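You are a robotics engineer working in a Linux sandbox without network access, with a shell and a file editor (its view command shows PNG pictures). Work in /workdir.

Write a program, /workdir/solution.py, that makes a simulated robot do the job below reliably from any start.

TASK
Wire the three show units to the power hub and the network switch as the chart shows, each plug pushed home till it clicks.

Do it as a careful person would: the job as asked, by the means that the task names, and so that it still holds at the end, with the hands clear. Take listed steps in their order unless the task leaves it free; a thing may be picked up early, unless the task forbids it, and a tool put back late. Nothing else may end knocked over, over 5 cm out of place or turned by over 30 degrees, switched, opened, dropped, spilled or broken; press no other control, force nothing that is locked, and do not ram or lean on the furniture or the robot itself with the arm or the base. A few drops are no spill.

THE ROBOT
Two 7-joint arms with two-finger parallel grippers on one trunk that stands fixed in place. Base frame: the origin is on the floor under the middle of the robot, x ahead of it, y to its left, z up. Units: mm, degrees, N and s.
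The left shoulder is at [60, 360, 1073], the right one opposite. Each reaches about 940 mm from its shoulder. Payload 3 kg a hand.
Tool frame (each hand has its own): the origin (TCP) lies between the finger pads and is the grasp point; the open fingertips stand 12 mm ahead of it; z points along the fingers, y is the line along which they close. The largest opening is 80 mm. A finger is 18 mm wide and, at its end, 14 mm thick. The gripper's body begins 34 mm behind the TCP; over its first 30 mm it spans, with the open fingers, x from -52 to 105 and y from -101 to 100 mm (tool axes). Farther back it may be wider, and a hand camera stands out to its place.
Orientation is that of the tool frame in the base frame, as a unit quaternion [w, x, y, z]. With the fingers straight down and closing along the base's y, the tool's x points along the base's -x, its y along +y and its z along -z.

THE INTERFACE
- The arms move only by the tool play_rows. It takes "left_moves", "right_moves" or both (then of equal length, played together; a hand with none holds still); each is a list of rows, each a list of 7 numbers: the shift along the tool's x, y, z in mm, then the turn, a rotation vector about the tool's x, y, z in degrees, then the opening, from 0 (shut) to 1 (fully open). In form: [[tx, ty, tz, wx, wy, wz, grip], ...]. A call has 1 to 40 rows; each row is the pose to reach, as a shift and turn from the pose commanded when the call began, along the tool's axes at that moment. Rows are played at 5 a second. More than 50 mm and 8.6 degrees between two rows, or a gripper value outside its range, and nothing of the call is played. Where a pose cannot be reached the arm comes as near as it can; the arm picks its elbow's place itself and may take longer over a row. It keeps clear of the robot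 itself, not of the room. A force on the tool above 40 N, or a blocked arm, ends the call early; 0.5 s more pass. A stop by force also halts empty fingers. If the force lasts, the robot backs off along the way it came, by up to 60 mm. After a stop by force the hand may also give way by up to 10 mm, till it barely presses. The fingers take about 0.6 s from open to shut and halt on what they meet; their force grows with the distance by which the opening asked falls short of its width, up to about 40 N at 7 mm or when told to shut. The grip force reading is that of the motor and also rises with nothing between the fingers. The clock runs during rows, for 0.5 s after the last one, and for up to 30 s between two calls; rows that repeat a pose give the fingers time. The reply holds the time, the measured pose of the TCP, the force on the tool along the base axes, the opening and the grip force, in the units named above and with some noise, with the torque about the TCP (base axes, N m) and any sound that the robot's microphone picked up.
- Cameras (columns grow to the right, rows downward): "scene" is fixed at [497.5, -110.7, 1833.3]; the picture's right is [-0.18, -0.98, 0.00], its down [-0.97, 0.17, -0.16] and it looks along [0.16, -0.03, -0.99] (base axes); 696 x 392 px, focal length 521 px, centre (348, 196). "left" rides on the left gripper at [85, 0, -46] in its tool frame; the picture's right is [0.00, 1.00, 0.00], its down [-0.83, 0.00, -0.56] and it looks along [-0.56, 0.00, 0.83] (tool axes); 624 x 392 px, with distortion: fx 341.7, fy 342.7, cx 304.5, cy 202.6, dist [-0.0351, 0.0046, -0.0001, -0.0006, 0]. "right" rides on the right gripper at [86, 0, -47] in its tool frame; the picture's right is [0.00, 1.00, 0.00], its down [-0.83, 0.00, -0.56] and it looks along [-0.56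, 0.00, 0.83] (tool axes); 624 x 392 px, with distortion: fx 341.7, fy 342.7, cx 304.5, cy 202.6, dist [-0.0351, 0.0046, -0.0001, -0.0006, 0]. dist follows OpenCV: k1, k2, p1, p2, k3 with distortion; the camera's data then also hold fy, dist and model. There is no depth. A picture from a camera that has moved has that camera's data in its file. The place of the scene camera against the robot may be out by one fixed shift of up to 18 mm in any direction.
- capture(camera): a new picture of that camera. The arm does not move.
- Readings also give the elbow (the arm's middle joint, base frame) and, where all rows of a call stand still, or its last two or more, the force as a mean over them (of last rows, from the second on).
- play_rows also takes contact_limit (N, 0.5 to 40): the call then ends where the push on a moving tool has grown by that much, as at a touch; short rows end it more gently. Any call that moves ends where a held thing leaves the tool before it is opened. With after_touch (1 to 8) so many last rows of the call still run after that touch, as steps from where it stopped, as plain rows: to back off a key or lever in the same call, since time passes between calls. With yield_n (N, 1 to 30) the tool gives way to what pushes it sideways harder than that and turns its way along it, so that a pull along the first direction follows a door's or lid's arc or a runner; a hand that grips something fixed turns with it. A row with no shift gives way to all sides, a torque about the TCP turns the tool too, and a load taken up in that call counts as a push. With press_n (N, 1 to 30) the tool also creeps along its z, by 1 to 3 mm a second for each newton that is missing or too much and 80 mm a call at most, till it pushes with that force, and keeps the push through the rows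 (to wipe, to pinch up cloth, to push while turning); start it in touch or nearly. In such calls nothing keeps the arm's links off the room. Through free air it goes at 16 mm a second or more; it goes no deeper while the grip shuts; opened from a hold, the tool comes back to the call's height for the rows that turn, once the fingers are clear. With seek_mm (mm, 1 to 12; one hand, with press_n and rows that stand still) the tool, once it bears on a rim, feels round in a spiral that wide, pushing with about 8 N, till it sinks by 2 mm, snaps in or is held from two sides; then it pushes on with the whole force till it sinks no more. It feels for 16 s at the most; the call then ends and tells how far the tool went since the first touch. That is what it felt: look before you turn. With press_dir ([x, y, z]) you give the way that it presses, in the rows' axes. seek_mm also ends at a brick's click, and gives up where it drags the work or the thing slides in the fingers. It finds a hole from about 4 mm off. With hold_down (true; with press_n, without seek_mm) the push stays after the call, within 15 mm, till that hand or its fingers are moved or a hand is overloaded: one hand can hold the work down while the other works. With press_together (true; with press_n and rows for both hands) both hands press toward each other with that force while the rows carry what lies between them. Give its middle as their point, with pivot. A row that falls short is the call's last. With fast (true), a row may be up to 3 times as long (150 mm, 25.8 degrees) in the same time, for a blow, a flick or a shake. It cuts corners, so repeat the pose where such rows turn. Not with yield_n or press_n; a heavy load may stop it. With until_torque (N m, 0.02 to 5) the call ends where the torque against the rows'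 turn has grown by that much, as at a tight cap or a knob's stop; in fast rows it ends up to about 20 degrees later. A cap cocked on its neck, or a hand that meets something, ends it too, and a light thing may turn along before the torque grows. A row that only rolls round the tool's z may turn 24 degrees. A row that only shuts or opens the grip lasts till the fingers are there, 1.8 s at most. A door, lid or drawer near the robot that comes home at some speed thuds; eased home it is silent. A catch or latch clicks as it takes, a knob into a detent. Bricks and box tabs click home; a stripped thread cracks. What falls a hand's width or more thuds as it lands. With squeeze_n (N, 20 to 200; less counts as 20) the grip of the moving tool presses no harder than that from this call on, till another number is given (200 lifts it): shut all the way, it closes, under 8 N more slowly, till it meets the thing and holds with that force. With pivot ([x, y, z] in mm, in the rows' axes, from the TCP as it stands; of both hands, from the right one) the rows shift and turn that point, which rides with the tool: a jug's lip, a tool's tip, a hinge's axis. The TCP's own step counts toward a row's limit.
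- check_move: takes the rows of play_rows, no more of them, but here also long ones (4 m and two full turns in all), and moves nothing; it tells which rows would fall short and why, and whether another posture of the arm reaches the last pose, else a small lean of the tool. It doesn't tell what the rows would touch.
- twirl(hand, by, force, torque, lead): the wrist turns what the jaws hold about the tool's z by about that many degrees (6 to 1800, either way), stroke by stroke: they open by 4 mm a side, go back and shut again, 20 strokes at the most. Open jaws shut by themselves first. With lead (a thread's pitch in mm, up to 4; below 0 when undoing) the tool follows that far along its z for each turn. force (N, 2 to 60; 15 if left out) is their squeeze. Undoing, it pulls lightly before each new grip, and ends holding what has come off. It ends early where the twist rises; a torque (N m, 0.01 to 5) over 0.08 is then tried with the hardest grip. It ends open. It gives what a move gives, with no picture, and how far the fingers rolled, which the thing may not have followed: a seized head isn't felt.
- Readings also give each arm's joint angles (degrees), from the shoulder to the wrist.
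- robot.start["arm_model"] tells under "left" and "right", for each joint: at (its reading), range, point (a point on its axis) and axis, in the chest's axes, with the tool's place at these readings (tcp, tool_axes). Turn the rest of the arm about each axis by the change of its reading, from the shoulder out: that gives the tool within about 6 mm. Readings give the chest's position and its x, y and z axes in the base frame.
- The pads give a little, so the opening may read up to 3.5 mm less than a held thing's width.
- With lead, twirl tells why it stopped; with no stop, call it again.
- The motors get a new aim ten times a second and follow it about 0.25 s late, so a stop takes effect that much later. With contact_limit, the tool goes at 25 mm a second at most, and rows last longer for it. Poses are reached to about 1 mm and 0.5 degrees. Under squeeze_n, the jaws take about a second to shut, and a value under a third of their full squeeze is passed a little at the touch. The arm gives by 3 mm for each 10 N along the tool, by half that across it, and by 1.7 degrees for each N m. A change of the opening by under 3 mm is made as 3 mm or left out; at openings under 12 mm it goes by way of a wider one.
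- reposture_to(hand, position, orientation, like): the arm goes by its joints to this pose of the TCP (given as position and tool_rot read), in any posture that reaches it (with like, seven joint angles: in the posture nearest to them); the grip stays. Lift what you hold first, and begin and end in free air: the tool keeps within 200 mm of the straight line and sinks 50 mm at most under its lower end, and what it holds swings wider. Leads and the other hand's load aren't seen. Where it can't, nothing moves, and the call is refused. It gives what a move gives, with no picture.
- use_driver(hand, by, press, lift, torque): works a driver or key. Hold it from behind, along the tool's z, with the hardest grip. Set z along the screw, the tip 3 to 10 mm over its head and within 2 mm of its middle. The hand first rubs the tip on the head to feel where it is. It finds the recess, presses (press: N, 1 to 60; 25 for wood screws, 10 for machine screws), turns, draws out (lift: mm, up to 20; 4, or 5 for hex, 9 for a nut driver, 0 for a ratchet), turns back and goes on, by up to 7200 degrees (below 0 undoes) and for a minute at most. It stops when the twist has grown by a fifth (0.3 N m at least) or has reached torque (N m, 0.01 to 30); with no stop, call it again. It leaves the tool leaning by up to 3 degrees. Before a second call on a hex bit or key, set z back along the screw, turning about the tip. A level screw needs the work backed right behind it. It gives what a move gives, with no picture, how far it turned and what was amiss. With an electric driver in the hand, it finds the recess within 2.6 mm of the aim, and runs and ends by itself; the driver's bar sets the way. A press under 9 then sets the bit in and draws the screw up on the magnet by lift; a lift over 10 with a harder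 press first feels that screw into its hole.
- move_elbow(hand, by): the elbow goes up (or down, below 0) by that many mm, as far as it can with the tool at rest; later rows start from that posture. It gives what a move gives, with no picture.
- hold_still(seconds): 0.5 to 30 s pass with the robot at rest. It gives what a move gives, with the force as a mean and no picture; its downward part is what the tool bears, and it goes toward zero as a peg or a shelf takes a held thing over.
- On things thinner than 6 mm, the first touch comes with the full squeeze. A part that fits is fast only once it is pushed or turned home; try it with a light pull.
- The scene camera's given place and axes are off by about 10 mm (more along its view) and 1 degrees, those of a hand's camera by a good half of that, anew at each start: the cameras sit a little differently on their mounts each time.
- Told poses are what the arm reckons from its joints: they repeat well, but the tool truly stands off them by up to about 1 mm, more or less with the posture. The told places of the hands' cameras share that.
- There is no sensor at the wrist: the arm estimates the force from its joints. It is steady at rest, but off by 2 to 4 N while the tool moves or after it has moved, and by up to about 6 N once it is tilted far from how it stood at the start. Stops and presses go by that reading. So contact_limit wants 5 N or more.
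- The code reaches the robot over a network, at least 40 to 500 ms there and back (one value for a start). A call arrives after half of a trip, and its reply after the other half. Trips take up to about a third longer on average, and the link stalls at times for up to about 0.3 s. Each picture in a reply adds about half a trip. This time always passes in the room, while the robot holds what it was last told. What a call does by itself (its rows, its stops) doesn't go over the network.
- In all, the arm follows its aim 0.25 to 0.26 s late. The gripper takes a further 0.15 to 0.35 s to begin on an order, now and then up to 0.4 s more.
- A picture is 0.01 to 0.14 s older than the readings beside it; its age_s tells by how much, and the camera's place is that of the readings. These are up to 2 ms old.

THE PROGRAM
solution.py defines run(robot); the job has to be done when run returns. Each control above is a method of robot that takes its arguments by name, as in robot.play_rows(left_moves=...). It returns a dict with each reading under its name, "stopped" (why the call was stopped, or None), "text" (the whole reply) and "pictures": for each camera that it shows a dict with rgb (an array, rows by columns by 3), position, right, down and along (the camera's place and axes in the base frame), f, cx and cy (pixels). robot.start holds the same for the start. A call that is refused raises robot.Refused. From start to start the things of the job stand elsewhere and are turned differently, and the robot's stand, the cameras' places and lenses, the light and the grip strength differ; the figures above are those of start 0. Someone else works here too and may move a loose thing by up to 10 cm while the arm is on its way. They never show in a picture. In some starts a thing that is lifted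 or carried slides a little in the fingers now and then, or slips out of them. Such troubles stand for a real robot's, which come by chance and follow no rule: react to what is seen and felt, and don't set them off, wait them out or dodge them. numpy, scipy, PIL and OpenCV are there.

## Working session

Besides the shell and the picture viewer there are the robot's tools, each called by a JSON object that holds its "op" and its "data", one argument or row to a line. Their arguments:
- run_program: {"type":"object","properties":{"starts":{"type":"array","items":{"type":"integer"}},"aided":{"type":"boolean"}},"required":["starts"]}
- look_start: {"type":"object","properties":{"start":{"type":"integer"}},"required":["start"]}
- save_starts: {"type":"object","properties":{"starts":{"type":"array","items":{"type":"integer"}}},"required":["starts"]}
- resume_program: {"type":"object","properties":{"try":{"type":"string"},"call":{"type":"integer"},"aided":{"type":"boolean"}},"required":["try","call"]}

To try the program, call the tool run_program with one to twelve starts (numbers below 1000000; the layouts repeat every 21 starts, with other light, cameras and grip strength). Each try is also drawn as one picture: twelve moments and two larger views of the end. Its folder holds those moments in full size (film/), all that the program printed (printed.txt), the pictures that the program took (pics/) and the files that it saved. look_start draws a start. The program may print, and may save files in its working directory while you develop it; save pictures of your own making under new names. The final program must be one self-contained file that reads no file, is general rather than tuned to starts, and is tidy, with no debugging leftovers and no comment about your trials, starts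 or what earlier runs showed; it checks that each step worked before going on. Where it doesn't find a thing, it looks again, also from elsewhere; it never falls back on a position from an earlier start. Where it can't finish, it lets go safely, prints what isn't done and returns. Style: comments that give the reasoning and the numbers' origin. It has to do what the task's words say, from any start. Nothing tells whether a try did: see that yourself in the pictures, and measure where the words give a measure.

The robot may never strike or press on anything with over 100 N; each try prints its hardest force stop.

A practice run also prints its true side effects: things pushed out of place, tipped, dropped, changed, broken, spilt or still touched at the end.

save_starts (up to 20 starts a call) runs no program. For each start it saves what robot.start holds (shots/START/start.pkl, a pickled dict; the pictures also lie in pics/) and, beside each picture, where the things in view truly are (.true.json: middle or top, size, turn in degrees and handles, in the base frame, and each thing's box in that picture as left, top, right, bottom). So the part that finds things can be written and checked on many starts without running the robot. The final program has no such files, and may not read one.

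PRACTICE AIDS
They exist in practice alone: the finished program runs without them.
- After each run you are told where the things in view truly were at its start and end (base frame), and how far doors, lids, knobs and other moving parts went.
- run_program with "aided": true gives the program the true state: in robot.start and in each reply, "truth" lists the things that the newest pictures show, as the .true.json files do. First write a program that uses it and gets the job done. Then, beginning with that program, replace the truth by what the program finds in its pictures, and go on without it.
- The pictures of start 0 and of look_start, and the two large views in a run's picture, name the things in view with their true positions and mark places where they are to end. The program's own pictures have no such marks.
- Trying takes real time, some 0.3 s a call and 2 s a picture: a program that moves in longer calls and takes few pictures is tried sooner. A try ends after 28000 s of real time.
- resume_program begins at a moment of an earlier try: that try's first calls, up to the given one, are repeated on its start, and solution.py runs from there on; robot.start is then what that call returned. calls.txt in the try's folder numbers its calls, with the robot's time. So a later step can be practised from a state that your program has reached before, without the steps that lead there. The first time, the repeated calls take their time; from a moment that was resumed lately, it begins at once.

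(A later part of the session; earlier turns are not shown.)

View /workdir/v/a.png

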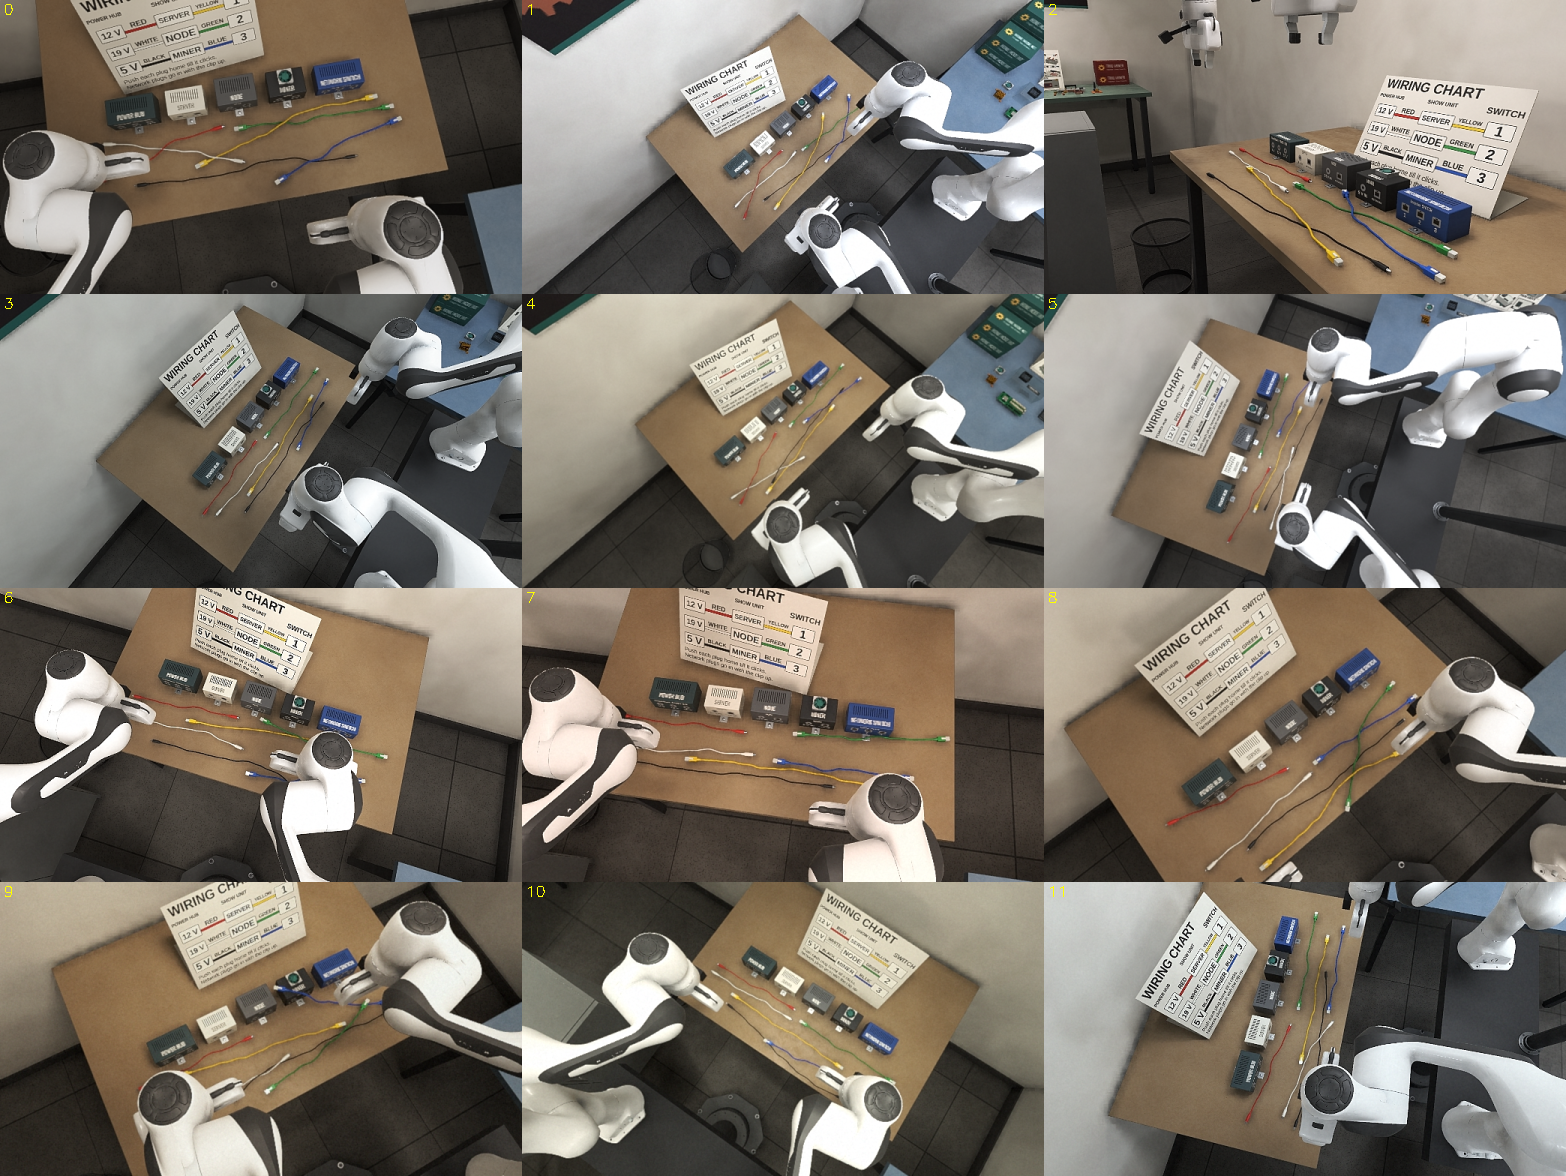

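{"op": "run_program", "data": {
  "starts": [253,257,260,263,264,265,266,267,268,269,271,283]
}}

```text
start 253: the program ran to its end; ended at 763 s after 423 calls; force stops 0; side effects: none; picture: runs/050_start253/film.png
truly, at the start (base frame, mm): red power lead middle [716.0, 273.0, 744.0]; red power plug middle [639.0, 432.0, 745.0], turned 29.0 degrees; red power plug middle [750.0, 103.0, 745.0], turned 178.0 degrees; blue network lead middle [616.0, -217.0, 744.0]; blue network plug middle [714.0, -365.0, 746.0], turned -137.0 degrees; blue network plug middle [562.0, -48.0, 747.0], turned 9.0 degrees; white power lead middle [698.0, 242.0, 743.0]; white power plug middle [697.0, 57.0, 745.0], turned -171.0 degrees; white power plug middle [703.0, 427.0, 745.0], turned 6.0 degrees; yellow network lead middle [626.0, 41.0, 745.0]; yellow network plug middle [569.0, 290.0, 746.0], turned 11.0 degrees; yellow network plug middle [735.0, -189.0, 747.0], turned -139.0 degrees; black power lead middle [593.0, 14.0, 742.0]; black power plug middle [629.0, 307.0, 745.0], turned -7.0 degrees; black power plug middle [556.0, -279.0, 745.0], turned 173.0 degrees; green network lead middle [657.0, -213.0, 744.0]
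truly, at the end (base frame, mm): red power lead middle [704.0, 201.0, 761.0]; red power plug middle [788.0, 290.0, 774.0], turned -90.0 degrees; red power plug middle [788.0, 164.0, 774.0], turned -89.0 degrees; blue network lead middle [701.0, -244.0, 763.0]; blue network plug middle [790.0, -330.0, 775.0], turned -90.0 degrees; blue network plug middle [790.0, -164.0, 775.0], turned -90.0 degrees; white power lead middle [710.0, 144.0, 756.0]; white power plug middle [788.0, 24.0, 774.0], turned -90.0 degrees; yellow network lead middle [695.0, -66.0, 756.0]; yellow network plug middle [790.0, 116.0, 775.0], turned -90.0 degrees; yellow network plug middle [789.0, -250.0, 775.0], turned -90.0 degrees; black power lead middle [688.0, 106.0, 753.0]; black power plug middle [788.0, 330.0, 774.0], turned -90.0 degrees; black power plug middle [788.0, -116.0, 774.0], turned -90.0 degrees; green network lead middle [704.0, -155.0, 757.0]; green network plug middle [790.0, -24.0, 775.0], turned -90.0 degrees

start 257: the program ran to its end; ended at 935 s after 467 calls; force stops 0; side effects: none; picture: runs/050_start257/film.png
truly, at the start (base frame, mm): red power lead middle [706.0, 279.0, 743.0]; red power plug middle [730.0, 456.0, 745.0], turned -8.0 degrees; red power plug middle [682.0, 103.0, 745.0], turned 172.0 degrees; blue network lead middle [678.0, -263.0, 743.0]; blue network plug middle [635.0, -436.0, 746.0], turned 161.0 degrees; blue network plug middle [700.0, -85.0, 746.0], turned -3.0 degrees; white power lead middle [589.0, 156.0, 744.0]; white power plug middle [607.0, -28.0, 746.0], turned -173.0 degrees; white power plug middle [573.0, 341.0, 745.0], turned 4.0 degrees; yellow network lead middle [658.0, 31.0, 743.0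]; yellow network plug middle [671.0, 288.0, 746.0], turned -3.0 degrees; yellow network plug middle [645.0, -227.0, 746.0], turned 177.0 degrees; black power lead middle [593.0, -21.0, 742.0]; black power plug middle [628.0, 273.0, 745.0], turned -5.0 degrees; black power plug middle [560.0, -315.0, 745.0], turned 174.0 degrees; green network lead middle [760.0, -163.0, 743.0]
truly, at the end (base frame, mm): red power lead middle [697.0, 232.0, 757.0]; red power plug middle [788.0, 290.0, 774.0], turned -90.0 degrees; red power plug middle [788.0, 164.0, 774.0], turned -90.0 degrees; blue network lead middle [701.0, -244.0, 763.0]; blue network plug middle [789.0, -330.0, 775.0], turned -90.0 degrees; blue network plug middle [790.0, -164.0, 775.0], turned -90.0 degrees; white power lead middle [707.0, 139.0, 761.0]; white power plug middle [788.0, 24.0, 774.0], turned -90.0 degrees; white power plug middle [788.0, 250.0, 774.0], turned -90.0 degrees; yellow network lead middle [695.0, -66.0, 755.0]; yellow network plug middle [789.0, 116.0, 775.0], turned -89.0 degrees; yellow network plug middle [790.0, -250.0, 775.0], turned -90.0 degrees; black power lead middle [688.0, 107.0, 755.0]; black power plug middle [788.0, 330.0, 774.0], turned -90.0 degrees; black power plug middle [788.0, -116.0, 774.0], turned -90.0 degrees; green network lead middle [704.0, -156.0, 757.0]

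start 260: the program ran to its end; ended at 957 s after 448 calls; force stops 0; side effects: none; picture: runs/050_start260/film.png
truly, at the start (base frame, mm): red power lead middle [776.0, 271.0, 743.0]; red power plug middle [821.0, 443.0, 745.0], turned -14.0 degrees; red power plug middle [735.0, 98.0, 745.0], turned 166.0 degrees; blue network lead middle [674.0, -189.0, 743.0]; blue network plug middle [655.0, -367.0, 746.0], turned 178.0 degrees; blue network plug middle [691.0, -10.0, 746.0], turned -1.0 degrees; white power lead middle [662.0, 238.0, 743.0]; white power plug middle [674.0, 53.0, 745.0], turned -176.0 degrees; white power plug middle [650.0, 423.0, 745.0], turned 4.0 degrees; yellow network lead middle [570.0, 45.0, 744.0]; yellow network plug middle [554.0, 300.0, 746.0], turned 0.0 degrees; yellow network plug middle [553.0, -206.0, 746.0], turned 163.0 degrees; black power lead middle [620.0, 9.0, 742.0]; black power plug middle [623.0, 303.0, 745.0], turned 10.0 degrees; black power plug middle [620.0, -286.0, 745.0], turned 180.0 degrees; green network lead middle [655.0, -157.0, 745.0]
truly, at the end (base frame, mm): red power lead middle [697.0, 231.0, 757.0]; red power plug middle [788.0, 290.0, 774.0], turned -90.0 degrees; red power plug middle [788.0, 164.0, 774.0], turned -89.0 degrees; blue network lead middle [705.0, -236.0, 758.0]; blue network plug middle [790.0, -330.0, 775.0], turned -90.0 degrees; blue network plug middle [790.0, -164.0, 775.0], turned -90.0 degrees; white power lead middle [707.0, 138.0, 759.0]; white power plug middle [788.0, 24.0, 774.0], turned -90.0 degrees; white power plug middle [788.0, 250.0, 774.0], turned -90.0 degrees; yellow network lead middle [695.0, -70.0, 755.0]; yellow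 network plug middle [790.0, 116.0, 775.0], turned -90.0 degrees; yellow network plug middle [790.0, -250.0, 775.0], turned -90.0 degrees; black power lead middle [688.0, 107.0, 755.0]; black power plug middle [788.0, 330.0, 774.0], turned -90.0 degrees; black power plug middle [788.0, -116.0, 774.0], turned -90.0 degrees; green network lead middle [706.0, -154.0, 761.0]

start 263: the program ran to its end; ended at 877 s after 443 calls; force stops 0; side effects: none; picture: runs/050_start263/film.png
truly, at the start (base frame, mm): red power lead middle [764.0, 319.0, 743.0]; red power plug middle [795.0, 494.0, 745.0], turned -10.0 degrees; red power plug middle [733.0, 144.0, 745.0], turned 170.0 degrees; blue network lead middle [605.0, -151.0, 743.0]; blue network plug middle [612.0, -331.0, 746.0], turned -178.0 degrees; blue network plug middle [600.0, 28.0, 746.0], turned 2.0 degrees; white power lead middle [640.0, 267.0, 743.0]; white power plug middle [581.0, 92.0, 745.0], turned 154.0 degrees; white power plug middle [674.0, 449.0, 745.0], turned -7.0 degrees; yellow network lead middle [664.0, -12.0, 743.0]; yellow network plug middle [659.0, 245.0, 746.0], turned 1.0 degrees; yellow network plug middle [669.0, -270.0, 746.0], turned -179.0 degrees; black power lead middle [611.0, 182.0, 742.0]; black power plug middle [626.0, 475.0, 745.0], turned -6.0 degrees; black power plug middle [641.0, -111.0, 745.0], turned -167.0 degrees; green network lead middle [729.0, -166.0, 743.0]
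truly, at the end (base frame, mm): red power lead middle [706.0, 250.0, 762.0]; red power plug middle [788.0, 340.0, 774.0], turned -90.0 degrees; red power plug middle [788.0, 214.0, 774.0], turned -90.0 degrees; blue network lead middle [701.0, -194.0, 763.0]; blue network plug middle [790.0, -280.0, 775.0], turned -90.0 degrees; blue network plug middle [790.0, -114.0, 775.0], turned -90.0 degrees; white power lead middle [708.0, 194.0, 761.0]; white power plug middle [788.0, 74.0, 774.0], turned -91.0 degrees; white power plug middle [788.0, 300.0, 774.0], turned -89.0 degrees; yellow network lead middle [695.0, -17.0, 755.0]; yellow network plug middle [790.0, 166.0, 775.0], turned -90.0 degrees; yellow network plug middle [790.0, -200.0, 775.0], turned -90.0 degrees; black power lead middle [689.0, 157.0, 753.0]; black power plug middle [788.0, 380.0, 774.0], turned -90.0 degrees; black power plug middle [788.0, -66.0, 774.0], turned -91.0 degrees; green network lead middle [704.0, -106.0, 757.0]

start 264: the program ran to its end; ended at 824 s after 428 calls; force stops 0; side effects: none; picture: runs/050_start264/film.png
truly, at the start (base frame, mm): red power lead middle [772.0, 146.0, 743.0]; red power plug middle [767.0, 324.0, 745.0], turned 2.0 degrees; red power plug middle [777.0, -32.0, 745.0], turned -178.0 degrees; blue network lead middle [583.0, -213.0, 743.0]; blue network plug middle [606.0, -391.0, 746.0], turned -173.0 degrees; blue network plug middle [560.0, -35.0, 746.0], turned 7.0 degrees; white power lead middle [692.0, 177.0, 743.0]; white power plug middle [689.0, -9.0, 745.0], turned 179.0 degrees; white power plug middle [694.0, 363.0, 745.0], turned -1.0 degrees; yellow network lead middle [639.0, -142.0, 743.0];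 yellow network plug middle [612.0, 114.0, 746.0], turned 4.0 degrees; yellow network plug middle [674.0, -397.0, 746.0], turned -172.0 degrees; black power lead middle [601.0, -19.0, 742.0]; black power plug middle [593.0, 276.0, 745.0], turned 2.0 degrees; black power plug middle [612.0, -315.0, 745.0], turned -178.0 degrees; green network lead middle [697.0, -319.0, 743.0]
truly, at the end (base frame, mm): red power lead middle [704.0, 102.0, 761.0]; red power plug middle [788.0, 190.0, 774.0], turned -90.0 degrees; red power plug middle [788.0, 64.0, 774.0], turned -89.0 degrees; blue network lead middle [701.0, -344.0, 762.0]; blue network plug middle [790.0, -430.0, 775.0], turned -90.0 degrees; blue network plug middle [790.0, -264.0, 775.0], turned -90.0 degrees; white power lead middle [710.0, 45.0, 758.0]; white power plug middle [788.0, -76.0, 774.0], turned -91.0 degrees; white power plug middle [788.0, 150.0, 774.0], turned -90.0 degrees; yellow network lead middle [695.0, -167.0, 755.0]; yellow network plug middle [790.0, 16.0, 775.0], turned -90.0 degrees; yellow network plug middle [790.0, -350.0, 775.0], turned -90.0 degrees; black power lead middle [688.0, 8.0, 754.0]; black power plug middle [788.0, 230.0, 774.0], turned -90.0 degrees; black power plug middle [788.0, -216.0, 774.0], turned -90.0 degrees; green network lead middle [704.0, -256.0, 757.0]

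start 265: the program ran to its end; ended at 845 s after 447 calls; force stops 0; side effects: none; picture: runs/050_start265/film.png
truly, at the start (base frame, mm): red power lead middle [763.0, 291.0, 743.0]; red power plug middle [768.0, 469.0, 745.0], turned -2.0 degrees; red power plug middle [757.0, 114.0, 745.0], turned 178.0 degrees; blue network lead middle [590.0, -83.0, 744.0]; blue network plug middle [585.0, -262.0, 746.0], turned 178.0 degrees; blue network plug middle [601.0, 96.0, 747.0], turned -6.0 degrees; white power lead middle [694.0, 311.0, 743.0]; white power plug middle [703.0, 126.0, 745.0], turned -177.0 degrees; white power plug middle [685.0, 497.0, 745.0], turned 3.0 degrees; yellow network lead middle [701.0, -17.0, 743.0]; yellow network plug middle [674.0, 235.0, 746.0], turned -2.0 degrees; yellow network plug middle [759.0, -266.0, 746.0], turned -170.0 degrees; black power lead middle [601.0, -17.0, 742.0]; black power plug middle [572.0, 278.0, 745.0], turned 6.0 degrees; black power plug middle [629.0, -311.0, 745.0], turned -174.0 degrees; green network lead middle [691.0, -156.0, 744.0]
truly, at the end (base frame, mm): red power lead middle [705.0, 251.0, 759.0]; red power plug middle [788.0, 340.0, 774.0], turned -90.0 degrees; red power plug middle [788.0, 214.0, 774.0], turned -89.0 degrees; blue network lead middle [701.0, -194.0, 762.0]; blue network plug middle [790.0, -280.0, 775.0], turned -90.0 degrees; blue network plug middle [790.0, -114.0, 775.0], turned -90.0 degrees; white power lead middle [710.0, 194.0, 756.0]; white power plug middle [788.0, 74.0, 774.0], turned -90.0 degrees; white power plug middle [788.0, 300.0, 773.0], turned -90.0 degrees; yellow network lead middle [695.0, -17.0, 755.0]; yellow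 network plug middle [790.0, 166.0, 775.0], turned -90.0 degrees; yellow network plug middle [790.0, -200.0, 775.0], turned -90.0 degrees; black power lead middle [689.0, 158.0, 753.0]; black power plug middle [788.0, 380.0, 774.0], turned -90.0 degrees; black power plug middle [788.0, -66.0, 774.0], turned -91.0 degrees; green network lead middle [704.0, -106.0, 757.0]

start 266: the program ran to its end; ended at 953 s after 470 calls; force stops 0; side effects: none; picture: runs/050_start266/film.png
truly, at the start (base frame, mm): red power lead middle [730.0, 256.0, 743.0]; red power plug middle [728.0, 434.0, 745.0], turned 1.0 degrees; red power plug middle [732.0, 79.0, 745.0], turned -179.0 degrees; blue network lead middle [690.0, -256.0, 743.0]; blue network plug middle [685.0, -435.0, 746.0], turned 178.0 degrees; blue network plug middle [695.0, -77.0, 746.0], turned -2.0 degrees; white power lead middle [684.0, 219.0, 743.0]; white power plug middle [674.0, 34.0, 745.0], turned 177.0 degrees; white power plug middle [694.0, 405.0, 745.0], turned -3.0 degrees; yellow network lead middle [654.0, -90.0, 743.0]; yellow network plug middle [664.0, 167.0, 746.0], turned -2.0 degrees; yellow network plug middle [643.0, -347.0, 746.0], turned 178.0 degrees; black power lead middle [600.0, 30.0, 742.0]; black power plug middle [629.0, 324.0, 745.0], turned -6.0 degrees; black power plug middle [571.0, -265.0, 745.0], turned 174.0 degrees; green network lead middle [744.0, -264.0, 743.0]
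truly, at the end (base frame, mm): red power lead middle [704.0, 202.0, 759.0]; red power plug middle [788.0, 290.0, 774.0], turned -90.0 degrees; red power plug middle [788.0, 164.0, 774.0], turned -90.0 degrees; blue network lead middle [702.0, -243.0, 758.0]; blue network plug middle [790.0, -330.0, 775.0], turned -90.0 degrees; blue network plug middle [789.0, -164.0, 775.0], turned -90.0 degrees; white power lead middle [710.0, 145.0, 758.0]; white power plug middle [788.0, 24.0, 774.0], turned -90.0 degrees; white power plug middle [788.0, 250.0, 774.0], turned -90.0 degrees; yellow network lead middle [695.0, -67.0, 757.0]; yellow network plug middle [790.0, 116.0, 775.0], turned -90.0 degrees; yellow network plug middle [789.0, -250.0, 775.0], turned -90.0 degrees; black power lead middle [690.0, 107.0, 753.0]; black power plug middle [788.0, 330.0, 774.0], turned -90.0 degrees; black power plug middle [788.0, -116.0, 774.0], turned -90.0 degrees; green network lead middle [704.0, -156.0, 757.0]

start 267: the program ran to its end; ended at 895 s after 450 calls; force stops 0; side effects: none; picture: runs/050_start267/film.png
truly, at the start (base frame, mm): red power lead middle [746.0, 302.0, 743.0]; red power plug middle [746.0, 480.0, 745.0], turned 0.0 degrees; red power plug middle [746.0, 124.0, 745.0], turned 180.0 degrees; blue network lead middle [580.0, -136.0, 743.0]; blue network plug middle [594.0, -315.0, 746.0], turned -175.0 degrees; blue network plug middle [567.0, 43.0, 746.0], turned 4.0 degrees; white power lead middle [703.0, 209.0, 743.0]; white power plug middle [673.0, 25.0, 745.0], turned 169.0 degrees; white power plug middle [725.0, 393.0, 745.0], turned -6.0 degrees; yellow network lead middle [659.0, -11.0, 743.0]; yellow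 network plug middle [666.0, 247.0, 746.0], turned -2.0 degrees; yellow network plug middle [651.0, -268.0, 746.0], turned 178.0 degrees; black power lead middle [594.0, 80.0, 742.0]; black power plug middle [593.0, 376.0, 745.0], turned 0.0 degrees; black power plug middle [595.0, -215.0, 745.0], turned -178.0 degrees; green network lead middle [681.0, -216.0, 743.0]
truly, at the end (base frame, mm): red power lead middle [705.0, 200.0, 760.0]; red power plug middle [788.0, 290.0, 774.0], turned -90.0 degrees; red power plug middle [788.0, 164.0, 774.0], turned -89.0 degrees; blue network lead middle [701.0, -244.0, 762.0]; blue network plug middle [790.0, -330.0, 775.0], turned -90.0 degrees; blue network plug middle [790.0, -164.0, 775.0], turned -90.0 degrees; white power lead middle [710.0, 145.0, 757.0]; white power plug middle [788.0, 24.0, 774.0], turned -90.0 degrees; white power plug middle [788.0, 250.0, 774.0], turned -90.0 degrees; yellow network lead middle [695.0, -67.0, 756.0]; yellow network plug middle [790.0, 116.0, 775.0], turned -90.0 degrees; yellow network plug middle [790.0, -250.0, 775.0], turned -90.0 degrees; black power lead middle [688.0, 108.0, 754.0]; black power plug middle [788.0, 330.0, 774.0], turned -90.0 degrees; black power plug middle [788.0, -116.0, 774.0], turned -90.0 degrees; green network lead middle [704.0, -156.0, 757.0]

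start 268: the program ran to its end; ended at 918 s after 453 calls; force stops 1, the hardest at 40 N; side effects: none; picture: runs/050_start268/film.png
truly, at the start (base frame, mm): red power lead middle [761.0, 303.0, 743.0]; red power plug middle [792.0, 478.0, 745.0], turned -10.0 degrees; red power plug middle [730.0, 128.0, 745.0], turned 170.0 degrees; blue network lead middle [665.0, -152.0, 743.0]; blue network plug middle [625.0, -327.0, 746.0], turned 168.0 degrees; blue network plug middle [695.0, 25.0, 746.0], turned -6.0 degrees; white power lead middle [631.0, 169.0, 743.0]; white power plug middle [602.0, -14.0, 745.0], turned 171.0 degrees; white power plug middle [660.0, 352.0, 745.0], turned -9.0 degrees; yellow network lead middle [656.0, -7.0, 744.0]; yellow network plug middle [664.0, 249.0, 746.0], turned -7.0 degrees; yellow network plug middle [673.0, -264.0, 747.0], turned -173.0 degrees; black power lead middle [597.0, 114.0, 742.0]; black power plug middle [577.0, 409.0, 745.0], turned 4.0 degrees; black power plug middle [619.0, -181.0, 745.0], turned -176.0 degrees; green network lead middle [757.0, -200.0, 743.0]
truly, at the end (base frame, mm): red power lead middle [697.0, 281.0, 756.0]; red power plug middle [788.0, 340.0, 774.0], turned -90.0 degrees; red power plug middle [788.0, 214.0, 774.0], turned -90.0 degrees; blue network lead middle [702.0, -193.0, 759.0]; blue network plug middle [790.0, -280.0, 775.0], turned -90.0 degrees; blue network plug middle [789.0, -114.0, 775.0], turned -89.0 degrees; white power lead middle [706.0, 188.0, 761.0]; white power plug middle [788.0, 74.0, 774.0], turned -90.0 degrees; white power plug middle [788.0, 300.0, 774.0], turned -90.0 degrees; yellow network lead middle [695.0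, -17.0, 756.0]; yellow network plug middle [789.0, 166.0, 775.0], turned -90.0 degrees; yellow network plug middle [790.0, -200.0, 775.0], turned -90.0 degrees; black power lead middle [688.0, 158.0, 755.0]; black power plug middle [788.0, 380.0, 774.0], turned -90.0 degrees; black power plug middle [788.0, -66.0, 774.0], turned -90.0 degrees; green network lead middle [704.0, -106.0, 756.0]

start 269: the program ran to its end; ended at 1119 s after 546 calls; force stops 0; side effects: none; picture: runs/050_start269/film.png
truly, at the start (base frame, mm): red power lead middle [728.0, 298.0, 743.0]; red power plug middle [740.0, 475.0, 745.0], turned -1.0 degrees; red power plug middle [700.0, 123.0, 745.0], turned 166.0 degrees; blue network lead middle [773.0, -253.0, 743.0]; blue network plug middle [777.0, -432.0, 746.0], turned -177.0 degrees; blue network plug middle [785.0, -74.0, 746.0], turned -8.0 degrees; white power lead middle [630.0, 236.0, 743.0]; white power plug middle [607.0, 51.0, 745.0], turned 173.0 degrees; white power plug middle [654.0, 420.0, 745.0], turned -7.0 degrees; yellow network lead middle [766.0, 92.0, 744.0]; yellow network plug middle [792.0, 348.0, 747.0], turned -5.0 degrees; yellow network plug middle [756.0, -165.0, 748.0], turned -177.0 degrees; black power lead middle [656.0, 150.0, 742.0]; black power plug middle [696.0, 443.0, 745.0], turned -8.0 degrees; black power plug middle [616.0, -143.0, 745.0], turned 172.0 degrees; green network lead middle [666.0, -226.0, 743.0]
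truly, at the end (base frame, mm): red power lead middle [697.0, 232.0, 757.0]; red power plug middle [788.0, 290.0, 774.0], turned -90.0 degrees; red power plug middle [788.0, 164.0, 774.0], turned -90.0 degrees; blue network lead middle [702.0, -244.0, 758.0]; blue network plug middle [790.0, -330.0, 775.0], turned -90.0 degrees; blue network plug middle [789.0, -164.0, 775.0], turned -90.0 degrees; white power lead middle [707.0, 138.0, 761.0]; white power plug middle [788.0, 24.0, 774.0], turned -90.0 degrees; white power plug middle [788.0, 250.0, 774.0], turned -90.0 degrees; yellow network lead middle [695.0, -65.0, 756.0]; yellow network plug middle [789.0, 116.0, 775.0], turned -89.0 degrees; yellow network plug middle [789.0, -250.0, 775.0], turned -91.0 degrees; black power lead middle [698.0, 91.0, 752.0]; black power plug middle [788.0, 330.0, 774.0], turned -90.0 degrees; black power plug middle [788.0, -116.0, 774.0], turned -90.0 degrees; green network lead middle [703.0, -159.0, 758.0]

start 271: the program ran to its end; ended at 1131 s after 521 calls; force stops 0; side effects: none; picture: runs/050_start271/film.png
truly, at the start (base frame, mm): red power lead middle [741.0, 255.0, 743.0]; red power plug middle [749.0, 433.0, 745.0], turned -2.0 degrees; red power plug middle [734.0, 78.0, 745.0], turned 178.0 degrees; blue network lead middle [669.0, -182.0, 745.0]; blue network plug middle [647.0, -360.0, 746.0], turned 176.0 degrees; blue network plug middle [713.0, -9.0, 747.0], turned -18.0 degrees; white power lead middle [610.0, 204.0, 743.0]; white power plug middle [571.0, 22.0, 745.0], turned 168.0 degrees; white power plug middle [650.0, 385.0, 745.0], turned -11.0 degrees; yellow network lead middle [676.0, -153.0, 743.0];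 yellow network plug middle [673.0, 103.0, 746.0], turned -6.0 degrees; yellow network plug middle [681.0, -409.0, 746.0], turned -179.0 degrees; black power lead middle [610.0, 16.0, 743.0]; black power plug middle [594.0, 308.0, 745.0], turned 19.0 degrees; black power plug middle [593.0, -279.0, 745.0], turned 177.0 degrees; green network lead middle [759.0, -211.0, 743.0]
truly, at the end (base frame, mm): red power lead middle [698.0, 233.0, 756.0]; red power plug middle [788.0, 290.0, 774.0], turned -90.0 degrees; red power plug middle [788.0, 164.0, 774.0], turned -90.0 degrees; blue network lead middle [702.0, -244.0, 759.0]; blue network plug middle [790.0, -330.0, 775.0], turned -90.0 degrees; blue network plug middle [790.0, -164.0, 775.0], turned -90.0 degrees; white power lead middle [706.0, 137.0, 760.0]; white power plug middle [788.0, 24.0, 774.0], turned -90.0 degrees; white power plug middle [788.0, 250.0, 774.0], turned -90.0 degrees; yellow network lead middle [695.0, -67.0, 756.0]; yellow network plug middle [790.0, 116.0, 775.0], turned -90.0 degrees; yellow network plug middle [790.0, -250.0, 775.0], turned -90.0 degrees; black power lead middle [695.0, 109.0, 757.0]; black power plug middle [788.0, 330.0, 774.0], turned -90.0 degrees; black power plug middle [788.0, -116.0, 774.0], turned -90.0 degrees; green network lead middle [704.0, -156.0, 757.0]

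start 283: the program ran to its end; ended at 929 s after 473 calls; force stops 0; side effects: none; picture: runs/050_start283/film.png
truly, at the start (base frame, mm): red power lead middle [748.0, 203.0, 743.0]; red power plug middle [740.0, 380.0, 745.0], turned 2.0 degrees; red power plug middle [755.0, 25.0, 745.0], turned -178.0 degrees; blue network lead middle [600.0, -157.0, 743.0]; blue network plug middle [621.0, -335.0, 746.0], turned -173.0 degrees; blue network plug middle [580.0, 21.0, 750.0], turned 7.0 degrees; white power lead middle [706.0, 198.0, 743.0]; white power plug middle [712.0, 12.0, 745.0], turned -178.0 degrees; white power plug middle [700.0, 384.0, 745.0], turned 2.0 degrees; yellow network lead middle [661.0, -9.0, 743.0]; yellow network plug middle [664.0, 249.0, 746.0], turned -1.0 degrees; yellow network plug middle [658.0, -266.0, 746.0], turned 179.0 degrees; black power lead middle [568.0, -47.0, 742.0]; black power plug middle [616.0, 245.0, 745.0], turned -6.0 degrees; black power plug middle [553.0, -339.0, 745.0], turned -172.0 degrees; green network lead middle [725.0, -265.0, 743.0]
truly, at the end (base frame, mm): red power lead middle [704.0, 151.0, 759.0]; red power plug middle [788.0, 240.0, 774.0], turned -90.0 degrees; red power plug middle [788.0, 114.0, 774.0], turned -89.0 degrees; blue network lead middle [701.0, -293.0, 763.0]; blue network plug middle [790.0, -380.0, 775.0], turned -90.0 degrees; blue network plug middle [790.0, -214.0, 775.0], turned -90.0 degrees; white power lead middle [710.0, 96.0, 757.0]; white power plug middle [788.0, -26.0, 774.0], turned -90.0 degrees; white power plug middle [788.0, 200.0, 774.0], turned -90.0 degrees; yellow network lead middle [695.0, -116.0, 756.0]; yellow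 network plug middle [790.0, 66.0, 775.0], turned -90.0 degrees; yellow network plug middle [789.0, -300.0, 775.0], turned -90.0 degrees; black power lead middle [688.0, 57.0, 753.0]; black power plug middle [788.0, 280.0, 774.0], turned -90.0 degrees; black power plug middle [788.0, -166.0, 773.0], turned -90.0 degrees; green network lead middle [704.0, -206.0, 757.0]
```

```bash
cd /workdir && dev/sum.sh 050; sed -n 186,370p src/p3_see.py; awk '{print length}' src/p*.py | sort -n | tail -30 | tr '\n' ' '
```

```text
050_start253 [416 t=754] All twelve plugs clicked and were seen home. steps 13 pop 0 unseated 0 thud 0 lost 0
050_start257 [460 t=924] All twelve plugs clicked and were seen home. steps 15 pop 0 unseated 0 thud 0 lost 0
050_start260 [441 t=946] All twelve plugs clicked and were seen home. steps 14 pop 0 unseated 0 thud 0 lost 0
050_start263 [436 t=867] All twelve plugs clicked and were seen home. steps 14 pop 0 unseated 0 thud 0 lost 1
050_start264 [421 t=814] All twelve plugs clicked and were seen home. steps 13 pop 0 unseated 0 thud 0 lost 0
050_start265 [440 t=836] All twelve plugs clicked and were seen home. steps 14 pop 0 unseated 0 thud 0 lost 0
050_start266 [463 t=942] All twelve plugs clicked and were seen home. steps 15 pop 0 unseated 0 thud 0 lost 0
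050_start267 [443 t=885] All twelve plugs clicked and were seen home. steps 14 pop 0 unseated 0 thud 0 lost 0
050_start268 [446 t=908] All twelve plugs clicked and were seen home. steps 14 pop 0 unseated 0 thud 0 lost 0
050_start269 [539 t=1108] All twelve plugs clicked and were seen home. steps 18 pop 0 unseated 0 thud 0 lost 0
050_start271 [514 t=1119] All twelve plugs clicked and were seen home. steps 17 pop 0 unseated 0 thud 0 lost 0
050_start283 [466 t=919] All twelve plugs clicked and were seen home. steps 15 pop 0 unseated 0 thud 0 lost 0
def measure_plug(sights, guess, row, seated, least_match):
    """The full pose of the loose plug near guess, or None. A plug on top of others stands higher than
    guessed, so the fit also starts from the best point of a coarse search through space."""
    fit = PlugFit(sights, guess.lead, guess.centre)
    if len(fit.sights) < 2:
        return None
    places = guess.centre + grid(np.arange(-24, 25, 3), np.arange(-24, 25, 3), np.arange(-3, 31, 3))
    for other in seated:
        places = places[np.linalg.norm(places - other.centre, axis=1) > 20]
    probes = grid([-9, -4, 1, 6], [-3.5, 3.5], [0]) @ attitude(guess.heading).T
    votes = sum(sight.view.sample(np.ascontiguousarray(evidence[..., OWN]), places[:, None] + probes).mean(1)
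                for sight, evidence in zip(fit.sights, fit.evidence))
    best = places[np.argmax(votes - 0.004 * np.linalg.norm(places - guess.centre, axis=1))]
    starts, network = [best] + [guess.centre] * int(np.linalg.norm(best - guess.centre) > 7), guess.lead in NETWORK
    trials = [fit.refine(Plug(guess.lead, start, guess.heading, guess.tilt, roll), [2, 2, 2, 8, 8, 15 * network], 120)
              for start in starts for roll in ((0, 90, 180, -90) if network else (0,))]
    plug = max(trials, key=lambda trial: trial[0])[1]
    for _ in range(2):
        _, plug = fit.refine(plug, [1, 1, 1, 3, 3, 6 * network, 0.3], 250)
    # Cords that cross can look like a plug, but one that would stick in the table.
    lowest = plug.centre[2] - plug.tip * abs(plug.axes[2, 0]) - row.table
    apart = all(np.linalg.norm(plug.centre - other.centre) > 12 for other in seated)
    return plug if plug.match > least_match and lowest > -3 and apart else None


def is_there(sights, plug):
    """Whether all sights show something along a seated plug's axis, and of its colour; its cord may bend
    it a little. Shade takes up to half the ink from a white or black plug, so merely hiding the table
    counts as well."""
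    line = grid(np.arange(-40, -5, 2), [-1, 0, 1], [0])
    probes = np.array([plug.centre + 12 * plug.axes[:, 0] + line @ attitude(plug.heading + aside, up).T
                       for aside, up in product(range(-20, 21, 5), (-10, -5, 0, 5, 10))])
    shares = []
    for sight in sights:
        clear = sight.view.sample((~sight.hidden).astype(np.float32), probes) > 0.99
        if clear.sum(1).min() > 9:
            likeness = sight.view.sample((sight.ink[plug.lead] + 1 - sight.bare) / 2, probes)
            shares.append((likeness * clear).sum(1) / clear.sum(1))
    return bool(shares) and np.min(shares, axis=0).max() > 0.45


def plan_view(row, sights, layer, height):
    """layer(sight) seen from above, on a level plane at 2 mm a cell; NaN where no sight shows it.
    Returns one map for each sight, and the cells in the row's axes."""
    xs, ys = np.arange(-340, 101, 2), np.arange(-640, 641, 2)
    cells = grid(xs, ys, [height]).reshape(len(xs), len(ys), 3)
    points = row.world(cells)
    return np.array([np.where(s.view.shows(points), s.view.sample(layer(s).astype(np.float32), points), np.nan)
                     for s in sights]), cells


def measure_table(views, row):
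    """Low and high corner of the table top in the row's axes: where its colour ends."""
    before_row = np.array([[-180, -380, 0], [0, 380, 0]], float)
    maps, cells = plan_view(row, [Sight(view, row, before_row) for view in views], lambda s: s.bare, 0)
    bare, x, y = np.nan_to_num(maps).max(0), cells[:, 0, 0], cells[0, :, 1]
    beyond_x = x[(np.median(bare[:, abs(y) < 380], axis=1) < 0.3) & (x < -180)]
    beyond_y = y[(np.median(bare[(x > -180) & (x < -30)], axis=0) < 0.3) & (abs(y) > 380)]
    return np.array([[beyond_x.max(initial=x[0]) + 5, beyond_y[beyond_y < 0].max(initial=y[0]) + 5, 0],
                     [150, beyond_y[beyond_y > 0].min(initial=y[-1]) - 5, 0]])


def spot_plugs(sights, row, lead, seated, decoys):
    """Plugs of a lead that lie on the table, best first. A plug is the thickest part of its lead;
    each thick spot is tried against the plug's outline. Seated plugs are passed over, and a find
    at one of the decoy places counts for less."""
    found = []
    maps, cells = plan_view(row, sights, lambda s: s.ink[lead], 6)
    for sight, ink in zip(sights, maps):
        thickness = cv2.GaussianBlur(np.nan_to_num(ink), (0, 0), 2.0)
        for _ in range(5):
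            _, peak, _, (column, line) = cv2.minMaxLoc(thickness)
            if peak < 0.35:
                break
            cv2.circle(thickness, (column, line), 14, 0, -1)
            plug = fit_flat(sight, lead, row.world(cells[line, column]))
            if plug and all(np.linalg.norm(np.subtract(*sight.view.project(np.array([plug.centre, other.centre])))) > 25
                            for other in seated):
                plug.match -= 0.3 * sum(np.linalg.norm(plug.centre - place) < 18 for place in decoys)
                found.append(plug)
    plugs = []
    for plug in sorted(found, key=lambda plug: -plug.match):
        twin = any(np.linalg.norm(plug.centre - other.centre) < 30 + 40 * (abs(wrap(plug.heading - other.heading)) < 45)
                   for other in plugs)
        if plug.match > 0 and not twin:
            plugs.append(plug)
    return plugs


def fit_flat(sight, lead, place):
    """The best plug lying flat near place, from a single sight; None unless it is seen whole."""
    fit = PlugFit([sight], lead, place)
    if not fit.sights:
        return None
    heading = max(range(0, 360, 15), key=lambda h: fit.score(Plug(lead, place, h), -0.4)[0])
    trials = [fit.refine(Plug(lead, place, heading + half), [3, 3, 0, 8], 45)[1] for half in (0, 180)]
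    for plug in trials:                                            # the cord leaves at the back only
        fan = np.array([grid([30, 36, 42], [0], [0]) @ attitude(plug.heading + a).T for a in range(-20, 21, 4)])
        ahead, behind = (sight.view.sample(sight.ink[lead], plug.centre + k * fan).max(0).mean() for k in (1, -1))
        plug.match += 0.4 * (behind - ahead - 1)
    plug = max(trials, key=lambda plug: plug.match)
    return plug if sight.view.shows(plug.centre + grid([-32, 26], [0], [0]) @ plug.axes.T).all() else None


def crossing_leads(sight, lead):
    """The leads that lie across a lead: each of them fills a break in its colour. The pieces are joined
    by the shortest bridges, of up to 80 pixels: a shallow crossing, or the length of a plug. They are
    thinned first, which drops the pale edges of other leads and makes a bridge start mid-cord."""
    mask = cv2.erode((sight.cords[lead] > 0.5).astype(np.uint8), np.ones((3, 3)))
    count, labels, stats, _ = cv2.connectedComponentsWithStats(mask)
    pieces = [np.argwhere(labels == label) for label in range(1, count) if stats[label, 2:4].max() > 26]
    bridges = []
    for i, j in combinations(range(len(pieces)), 2):
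        gaps, nearest = cKDTree(pieces[j]).query(pieces[i])
        bridges.append((gaps.min(), i, j, np.linspace(pieces[i][gaps.argmin()], pieces[j][nearest[gaps.argmin()]], 15)))
    found, groups = set(), np.arange(len(pieces))
    for gap, i, j, line in sorted(bridges, key=lambda bridge: bridge[0]):
        if gap < 80 and groups[i] != groups[j]:
            groups[groups == groups[j]] = groups[i]
            pixels = tuple(line[2:-2].round().astype(int).T)
            # A network plug's tip passes for white, and shade for black, so these two count less.
            share, colour = max((sight.cords[colour][pixels].mean() * (0.6 if colour in ('white', 'black') else 1), colour)
                                for colour in LEADS if colour != lead)
            if share > 0.13 and np.mean(sight.bare[pixels] * (1 - sight.cords['black'][pixels])) < 0.3:
                found.add(colour)
    return found


def cord_points(sights, colour, floor, counts=lambda points: True):
    """Points along the middle of a cord, over some points of a floor. A point of space holds the cord if
    two sights or more show it and all find its colour; the middle of each upright run of them is taken."""
    heights, inks, shown = np.arange(-10.0, 33.0, 1.5), [], 0
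    points = floor[:, None] + heights[:, None] * UP
    for sight in sights:
        clear = sight.view.sample((~sight.hidden).astype(np.float32), points)
        inks.append(np.maximum(sight.view.sample(sight.ink[colour], points), 1 - clear))
        shown = shown + clear
    filled = np.min(inks, axis=0) * (shown > 1.5) * counts(points)
    weight = filled.sum(1)
    return (floor + np.outer(filled @ heights / np.maximum(weight, 1e-6), UP))[weight > 1.5]


def measure_cord(sights, guess):
    """The piece of a cord that lies beside a guessed one, both as plug-like poses; None if it is not seen."""
    floor = grid(np.arange(-14, 15, 2), np.arange(-30, 31, 1.5), [7]) @ guess.axes.T
    cord = cord_points(sights, guess.lead, guess.centre + floor)
    if len(cord) < 12:
        return None
    way = np.linalg.svd(cord - cord.mean(0))[2][0]
    return Plug(guess.lead, cord.mean(0), bearing(way * (way @ guess.axes[:, 0])))


def trace_cord(sights, plug, table):
    """The cord behind a plug, as pieces 6 mm apart: distance from the plug's middle, and the piece as
    a plug-like pose. Each piece takes the direction that best suits the next 18 mm."""
    evidence = [np.ascontiguousarray(sight.evidence(plug.lead)[..., OWN], np.float32) for sight in sights]
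    bends = grid(np.arange(-20, 21, 2.5), np.arange(-15, 16, 5))
    point, heading, tilt, pieces = plug.centre - 22 * plug.axes[:, 0], plug.heading, plug.tilt, []
    for distance in range(28, 130, 6):
        ways = np.array([attitude(heading + aside, tilt + up)[:, 0] for aside, up in bends])
        probes = point - ways[:, None] * np.arange(3, 19, 3)[:, None]
        probes[..., 2] = np.maximum(probes[..., 2], table + 1.5)
        votes = sum(sight.view.sample(each, probes).mean(1) for sight, each in zip(sights, evidence))
        best = np.argmax(votes - 0.01 * abs(bends).sum(1) - 0.01 * abs(tilt + bends[:, 1]))
        if votes[best] < 0.3:
            break
        point, heading, tilt = probes[best, 1], heading + bends[best, 0], tilt + bends[best, 1]
        pieces.append((distance, Plug(plug.lead, point, heading, 0.0, plug.roll)))
    return pieces


def other_cords(sights, plug, behind):
    """Points along the middle of other leads' cords round a plug, to behind mm behind it."""
    floor = grid(np.arange(-behind, 37, 2), np.arange(-behind / 2 - 10, behind / 2 + 11, 1.5), [0])
    floor = plug.centre + floor @ attitude(plug.heading).T
    # The plug's own tip looks white in the light and black in the shade; a clip looks white.
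    pale_from = {'white': 8 if plug.lead in POWER else -6, 'black': 8}

    def foreign(colour, points):
        along, aside, _ = np.moveaxis((points - plug.centre) @ plug.axes, -1, 0)
        own = (along < plug.tip + 6) & (abs(aside) < (5 if plug.lead in POWER else 9))
        return ~(own & (along > pale_from.get(colour, np.inf)))

    return np.concatenate([cord_points(sights, colour, floor, partial(foreign, colour))
                           for colour in LEADS if colour != plug.lead])
120 120 120 120 120 120 121 121 121 121 122 123 123 124 124 124 125 127 127 128 128 129 130 130 130 130 131 131 132 133 
```

```bash
cd /workdir && awk 'length>120 {print FILENAME":"FNR": "$0}' src/p*.py; grep -n "360 \* SIDE" src/p*.py; python3 -m pyflakes --version; python3 -m pycodestyle --version; python3 -m flake8 --version
```

```text
src/p1_base.py:105:         row = self.shot['cy'] + self.shot.get('fy', self.shot['f']) * (y * gain + p1 * (r2 + 2 * y * y) + 2 * p2 * x * y)
src/p1_base.py:228:                 self.send('reposture_to', hand=hand, position=position.tolist(), like=self.robot.start[hand + '_joint angles'],
src/p3_see.py:104:         self.cords = {lead: np.maximum(ink, dark_line * (lead == 'black')) * ~self.hidden for lead, ink in self.ink.items()}
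src/p3_see.py:307:             share, colour = max((sight.cords[colour][pixels].mean() * (0.6 if colour in ('white', 'black') else 1), colour)
src/p4_plan.py:121:                 grasps.append(Grasp(hand, plug, position, axes, width, opening, depth, home < np.inf, cost + min(home, 10)))
src/p4_plan.py:133:     points = [(4, plug.centre - 4 * plug.axes[:, 0], half)] + [(distance, piece.centre, CORD / 2) for distance, piece in pieces]
src/p4_plan.py:143:         if min(box_run, table_run + 2, run_onto(plugs, position, axes, 8), row.local(position)[0] + 135) > 0 and cost < np.inf:
src/p5_job.py:95:                 self.loose[lead] = spot_plugs(self.sights, self.rows['left'], lead, self.seated_plugs('left', lead), decoys)[:wanted]
src/p5_job.py:100:         pairs = {(upper, lower) for lower in self.loose for sight in self.sights for upper in crossing_leads(sight, lower)}
src/p5_job.py:190:             options = [(grasp.cost, hand) for hand in hands for grasp in plan_grasps(self.rows[hand], hand, plug, socket, along)]
src/p5_job.py:196:         """Each loose plug of a lead, with its socket and the lead's other end. The left plug goes to the left socket."""
src/p5_job.py:219:         step = max(easy, key=lambda step: step.cost + max(self.table[0, 0] + 55 - row.local(step.plug.centre)[0], 0) / 5)
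src/p5_job.py:277:                 further.extend(self.look_closely(hand, plug.centre, plug.heading, [(-75, 55, 100, 12), (-75, -55, 100, 12)]))
src/p5_job.py:282:             return [grasp for along in (-3, -7, 4, 10, -13) for grasp in plan_grasps(row, hand, plug, socket, along, cords, tops)]
src/p5_job.py:318:                  + np.max([slack / 12, (slack - 120) / 4, -slack / (3 if tied else 25)], axis=0) + np.maximum(120 - before, 0) / 4
src/p5_job.py:319:                  + np.maximum(before + self.table[0, 0] + 70, 0) / 4 + np.maximum(abs(places[:, 1]) - self.table[1, 1] + 60, 0) / 4)
src/p5_job.py:320:         inserters = [hand for hand in HANDS if strain(hand, row.sockets[step.socket] - [15, 0, -8], tool_axes(0, 16), 8) < np.inf]
src/p5_job.py:355:             arms.go(hand, (low + 35 * pull * [1, 1, 0] / (np.linalg.norm(pull[:2]) + 1), axes), step=5, contact_limit=10)
src/p5_job.py:381:                 clear = grasp.position - 20 * row.axes[:, 0] if sticks.all() else grasp.back(20)[0] - 12 * grasp.plug.axes[:, 0]
src/p5_job.py:382:                 lifted = (clear - 15 * grasp.axes[:, 2] - 12 * grasp.plug.axes[:, 0]) * [1, 1, 0] + (row.table + CARRY_HEIGHT) * UP
src/p5_job.py:383:                 arms.go(hand, (clear, grasp.axes), (lifted, tool_axes(grasp.plug.heading, 10)), step=15, contact_limit=16)
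src/p5_job.py:513:             arms.play({hand: [at_socket(row, socket, hold, before, lean=lean) for lean in leans + [np.eye(3)] * 4]}, **push)
src/p5_job.py:519:         arrived = arms.go(hand, at_socket(row, socket, hold, 25, 40), at_socket(row, socket, hold, 12), step=20, contact_limit=14)
src/p5_job.py:537:                 self.arms.play({hand: [self.arms.pose(hand)] * 10}, press_n=27, press_dir=(grasp.axes.T @ row.axes[:, 0]).tolist())
src/p1_base.py:159:        arm = position - 207 * axes[:, 2] - [60, 360 * SIDE[hand], 1073]
src/p4_plan.py:38:    azimuth = bearing(position - [60, 360 * SIDE[hand], 0])
src/p5_job.py:121:            outward = (place - [60, 360 * SIDE[hand], 0]) * [1, 1, 0]
python3.13: No module named pyflakes
python3.13: No module named pycodestyle
python3.13: No module named flake8
```

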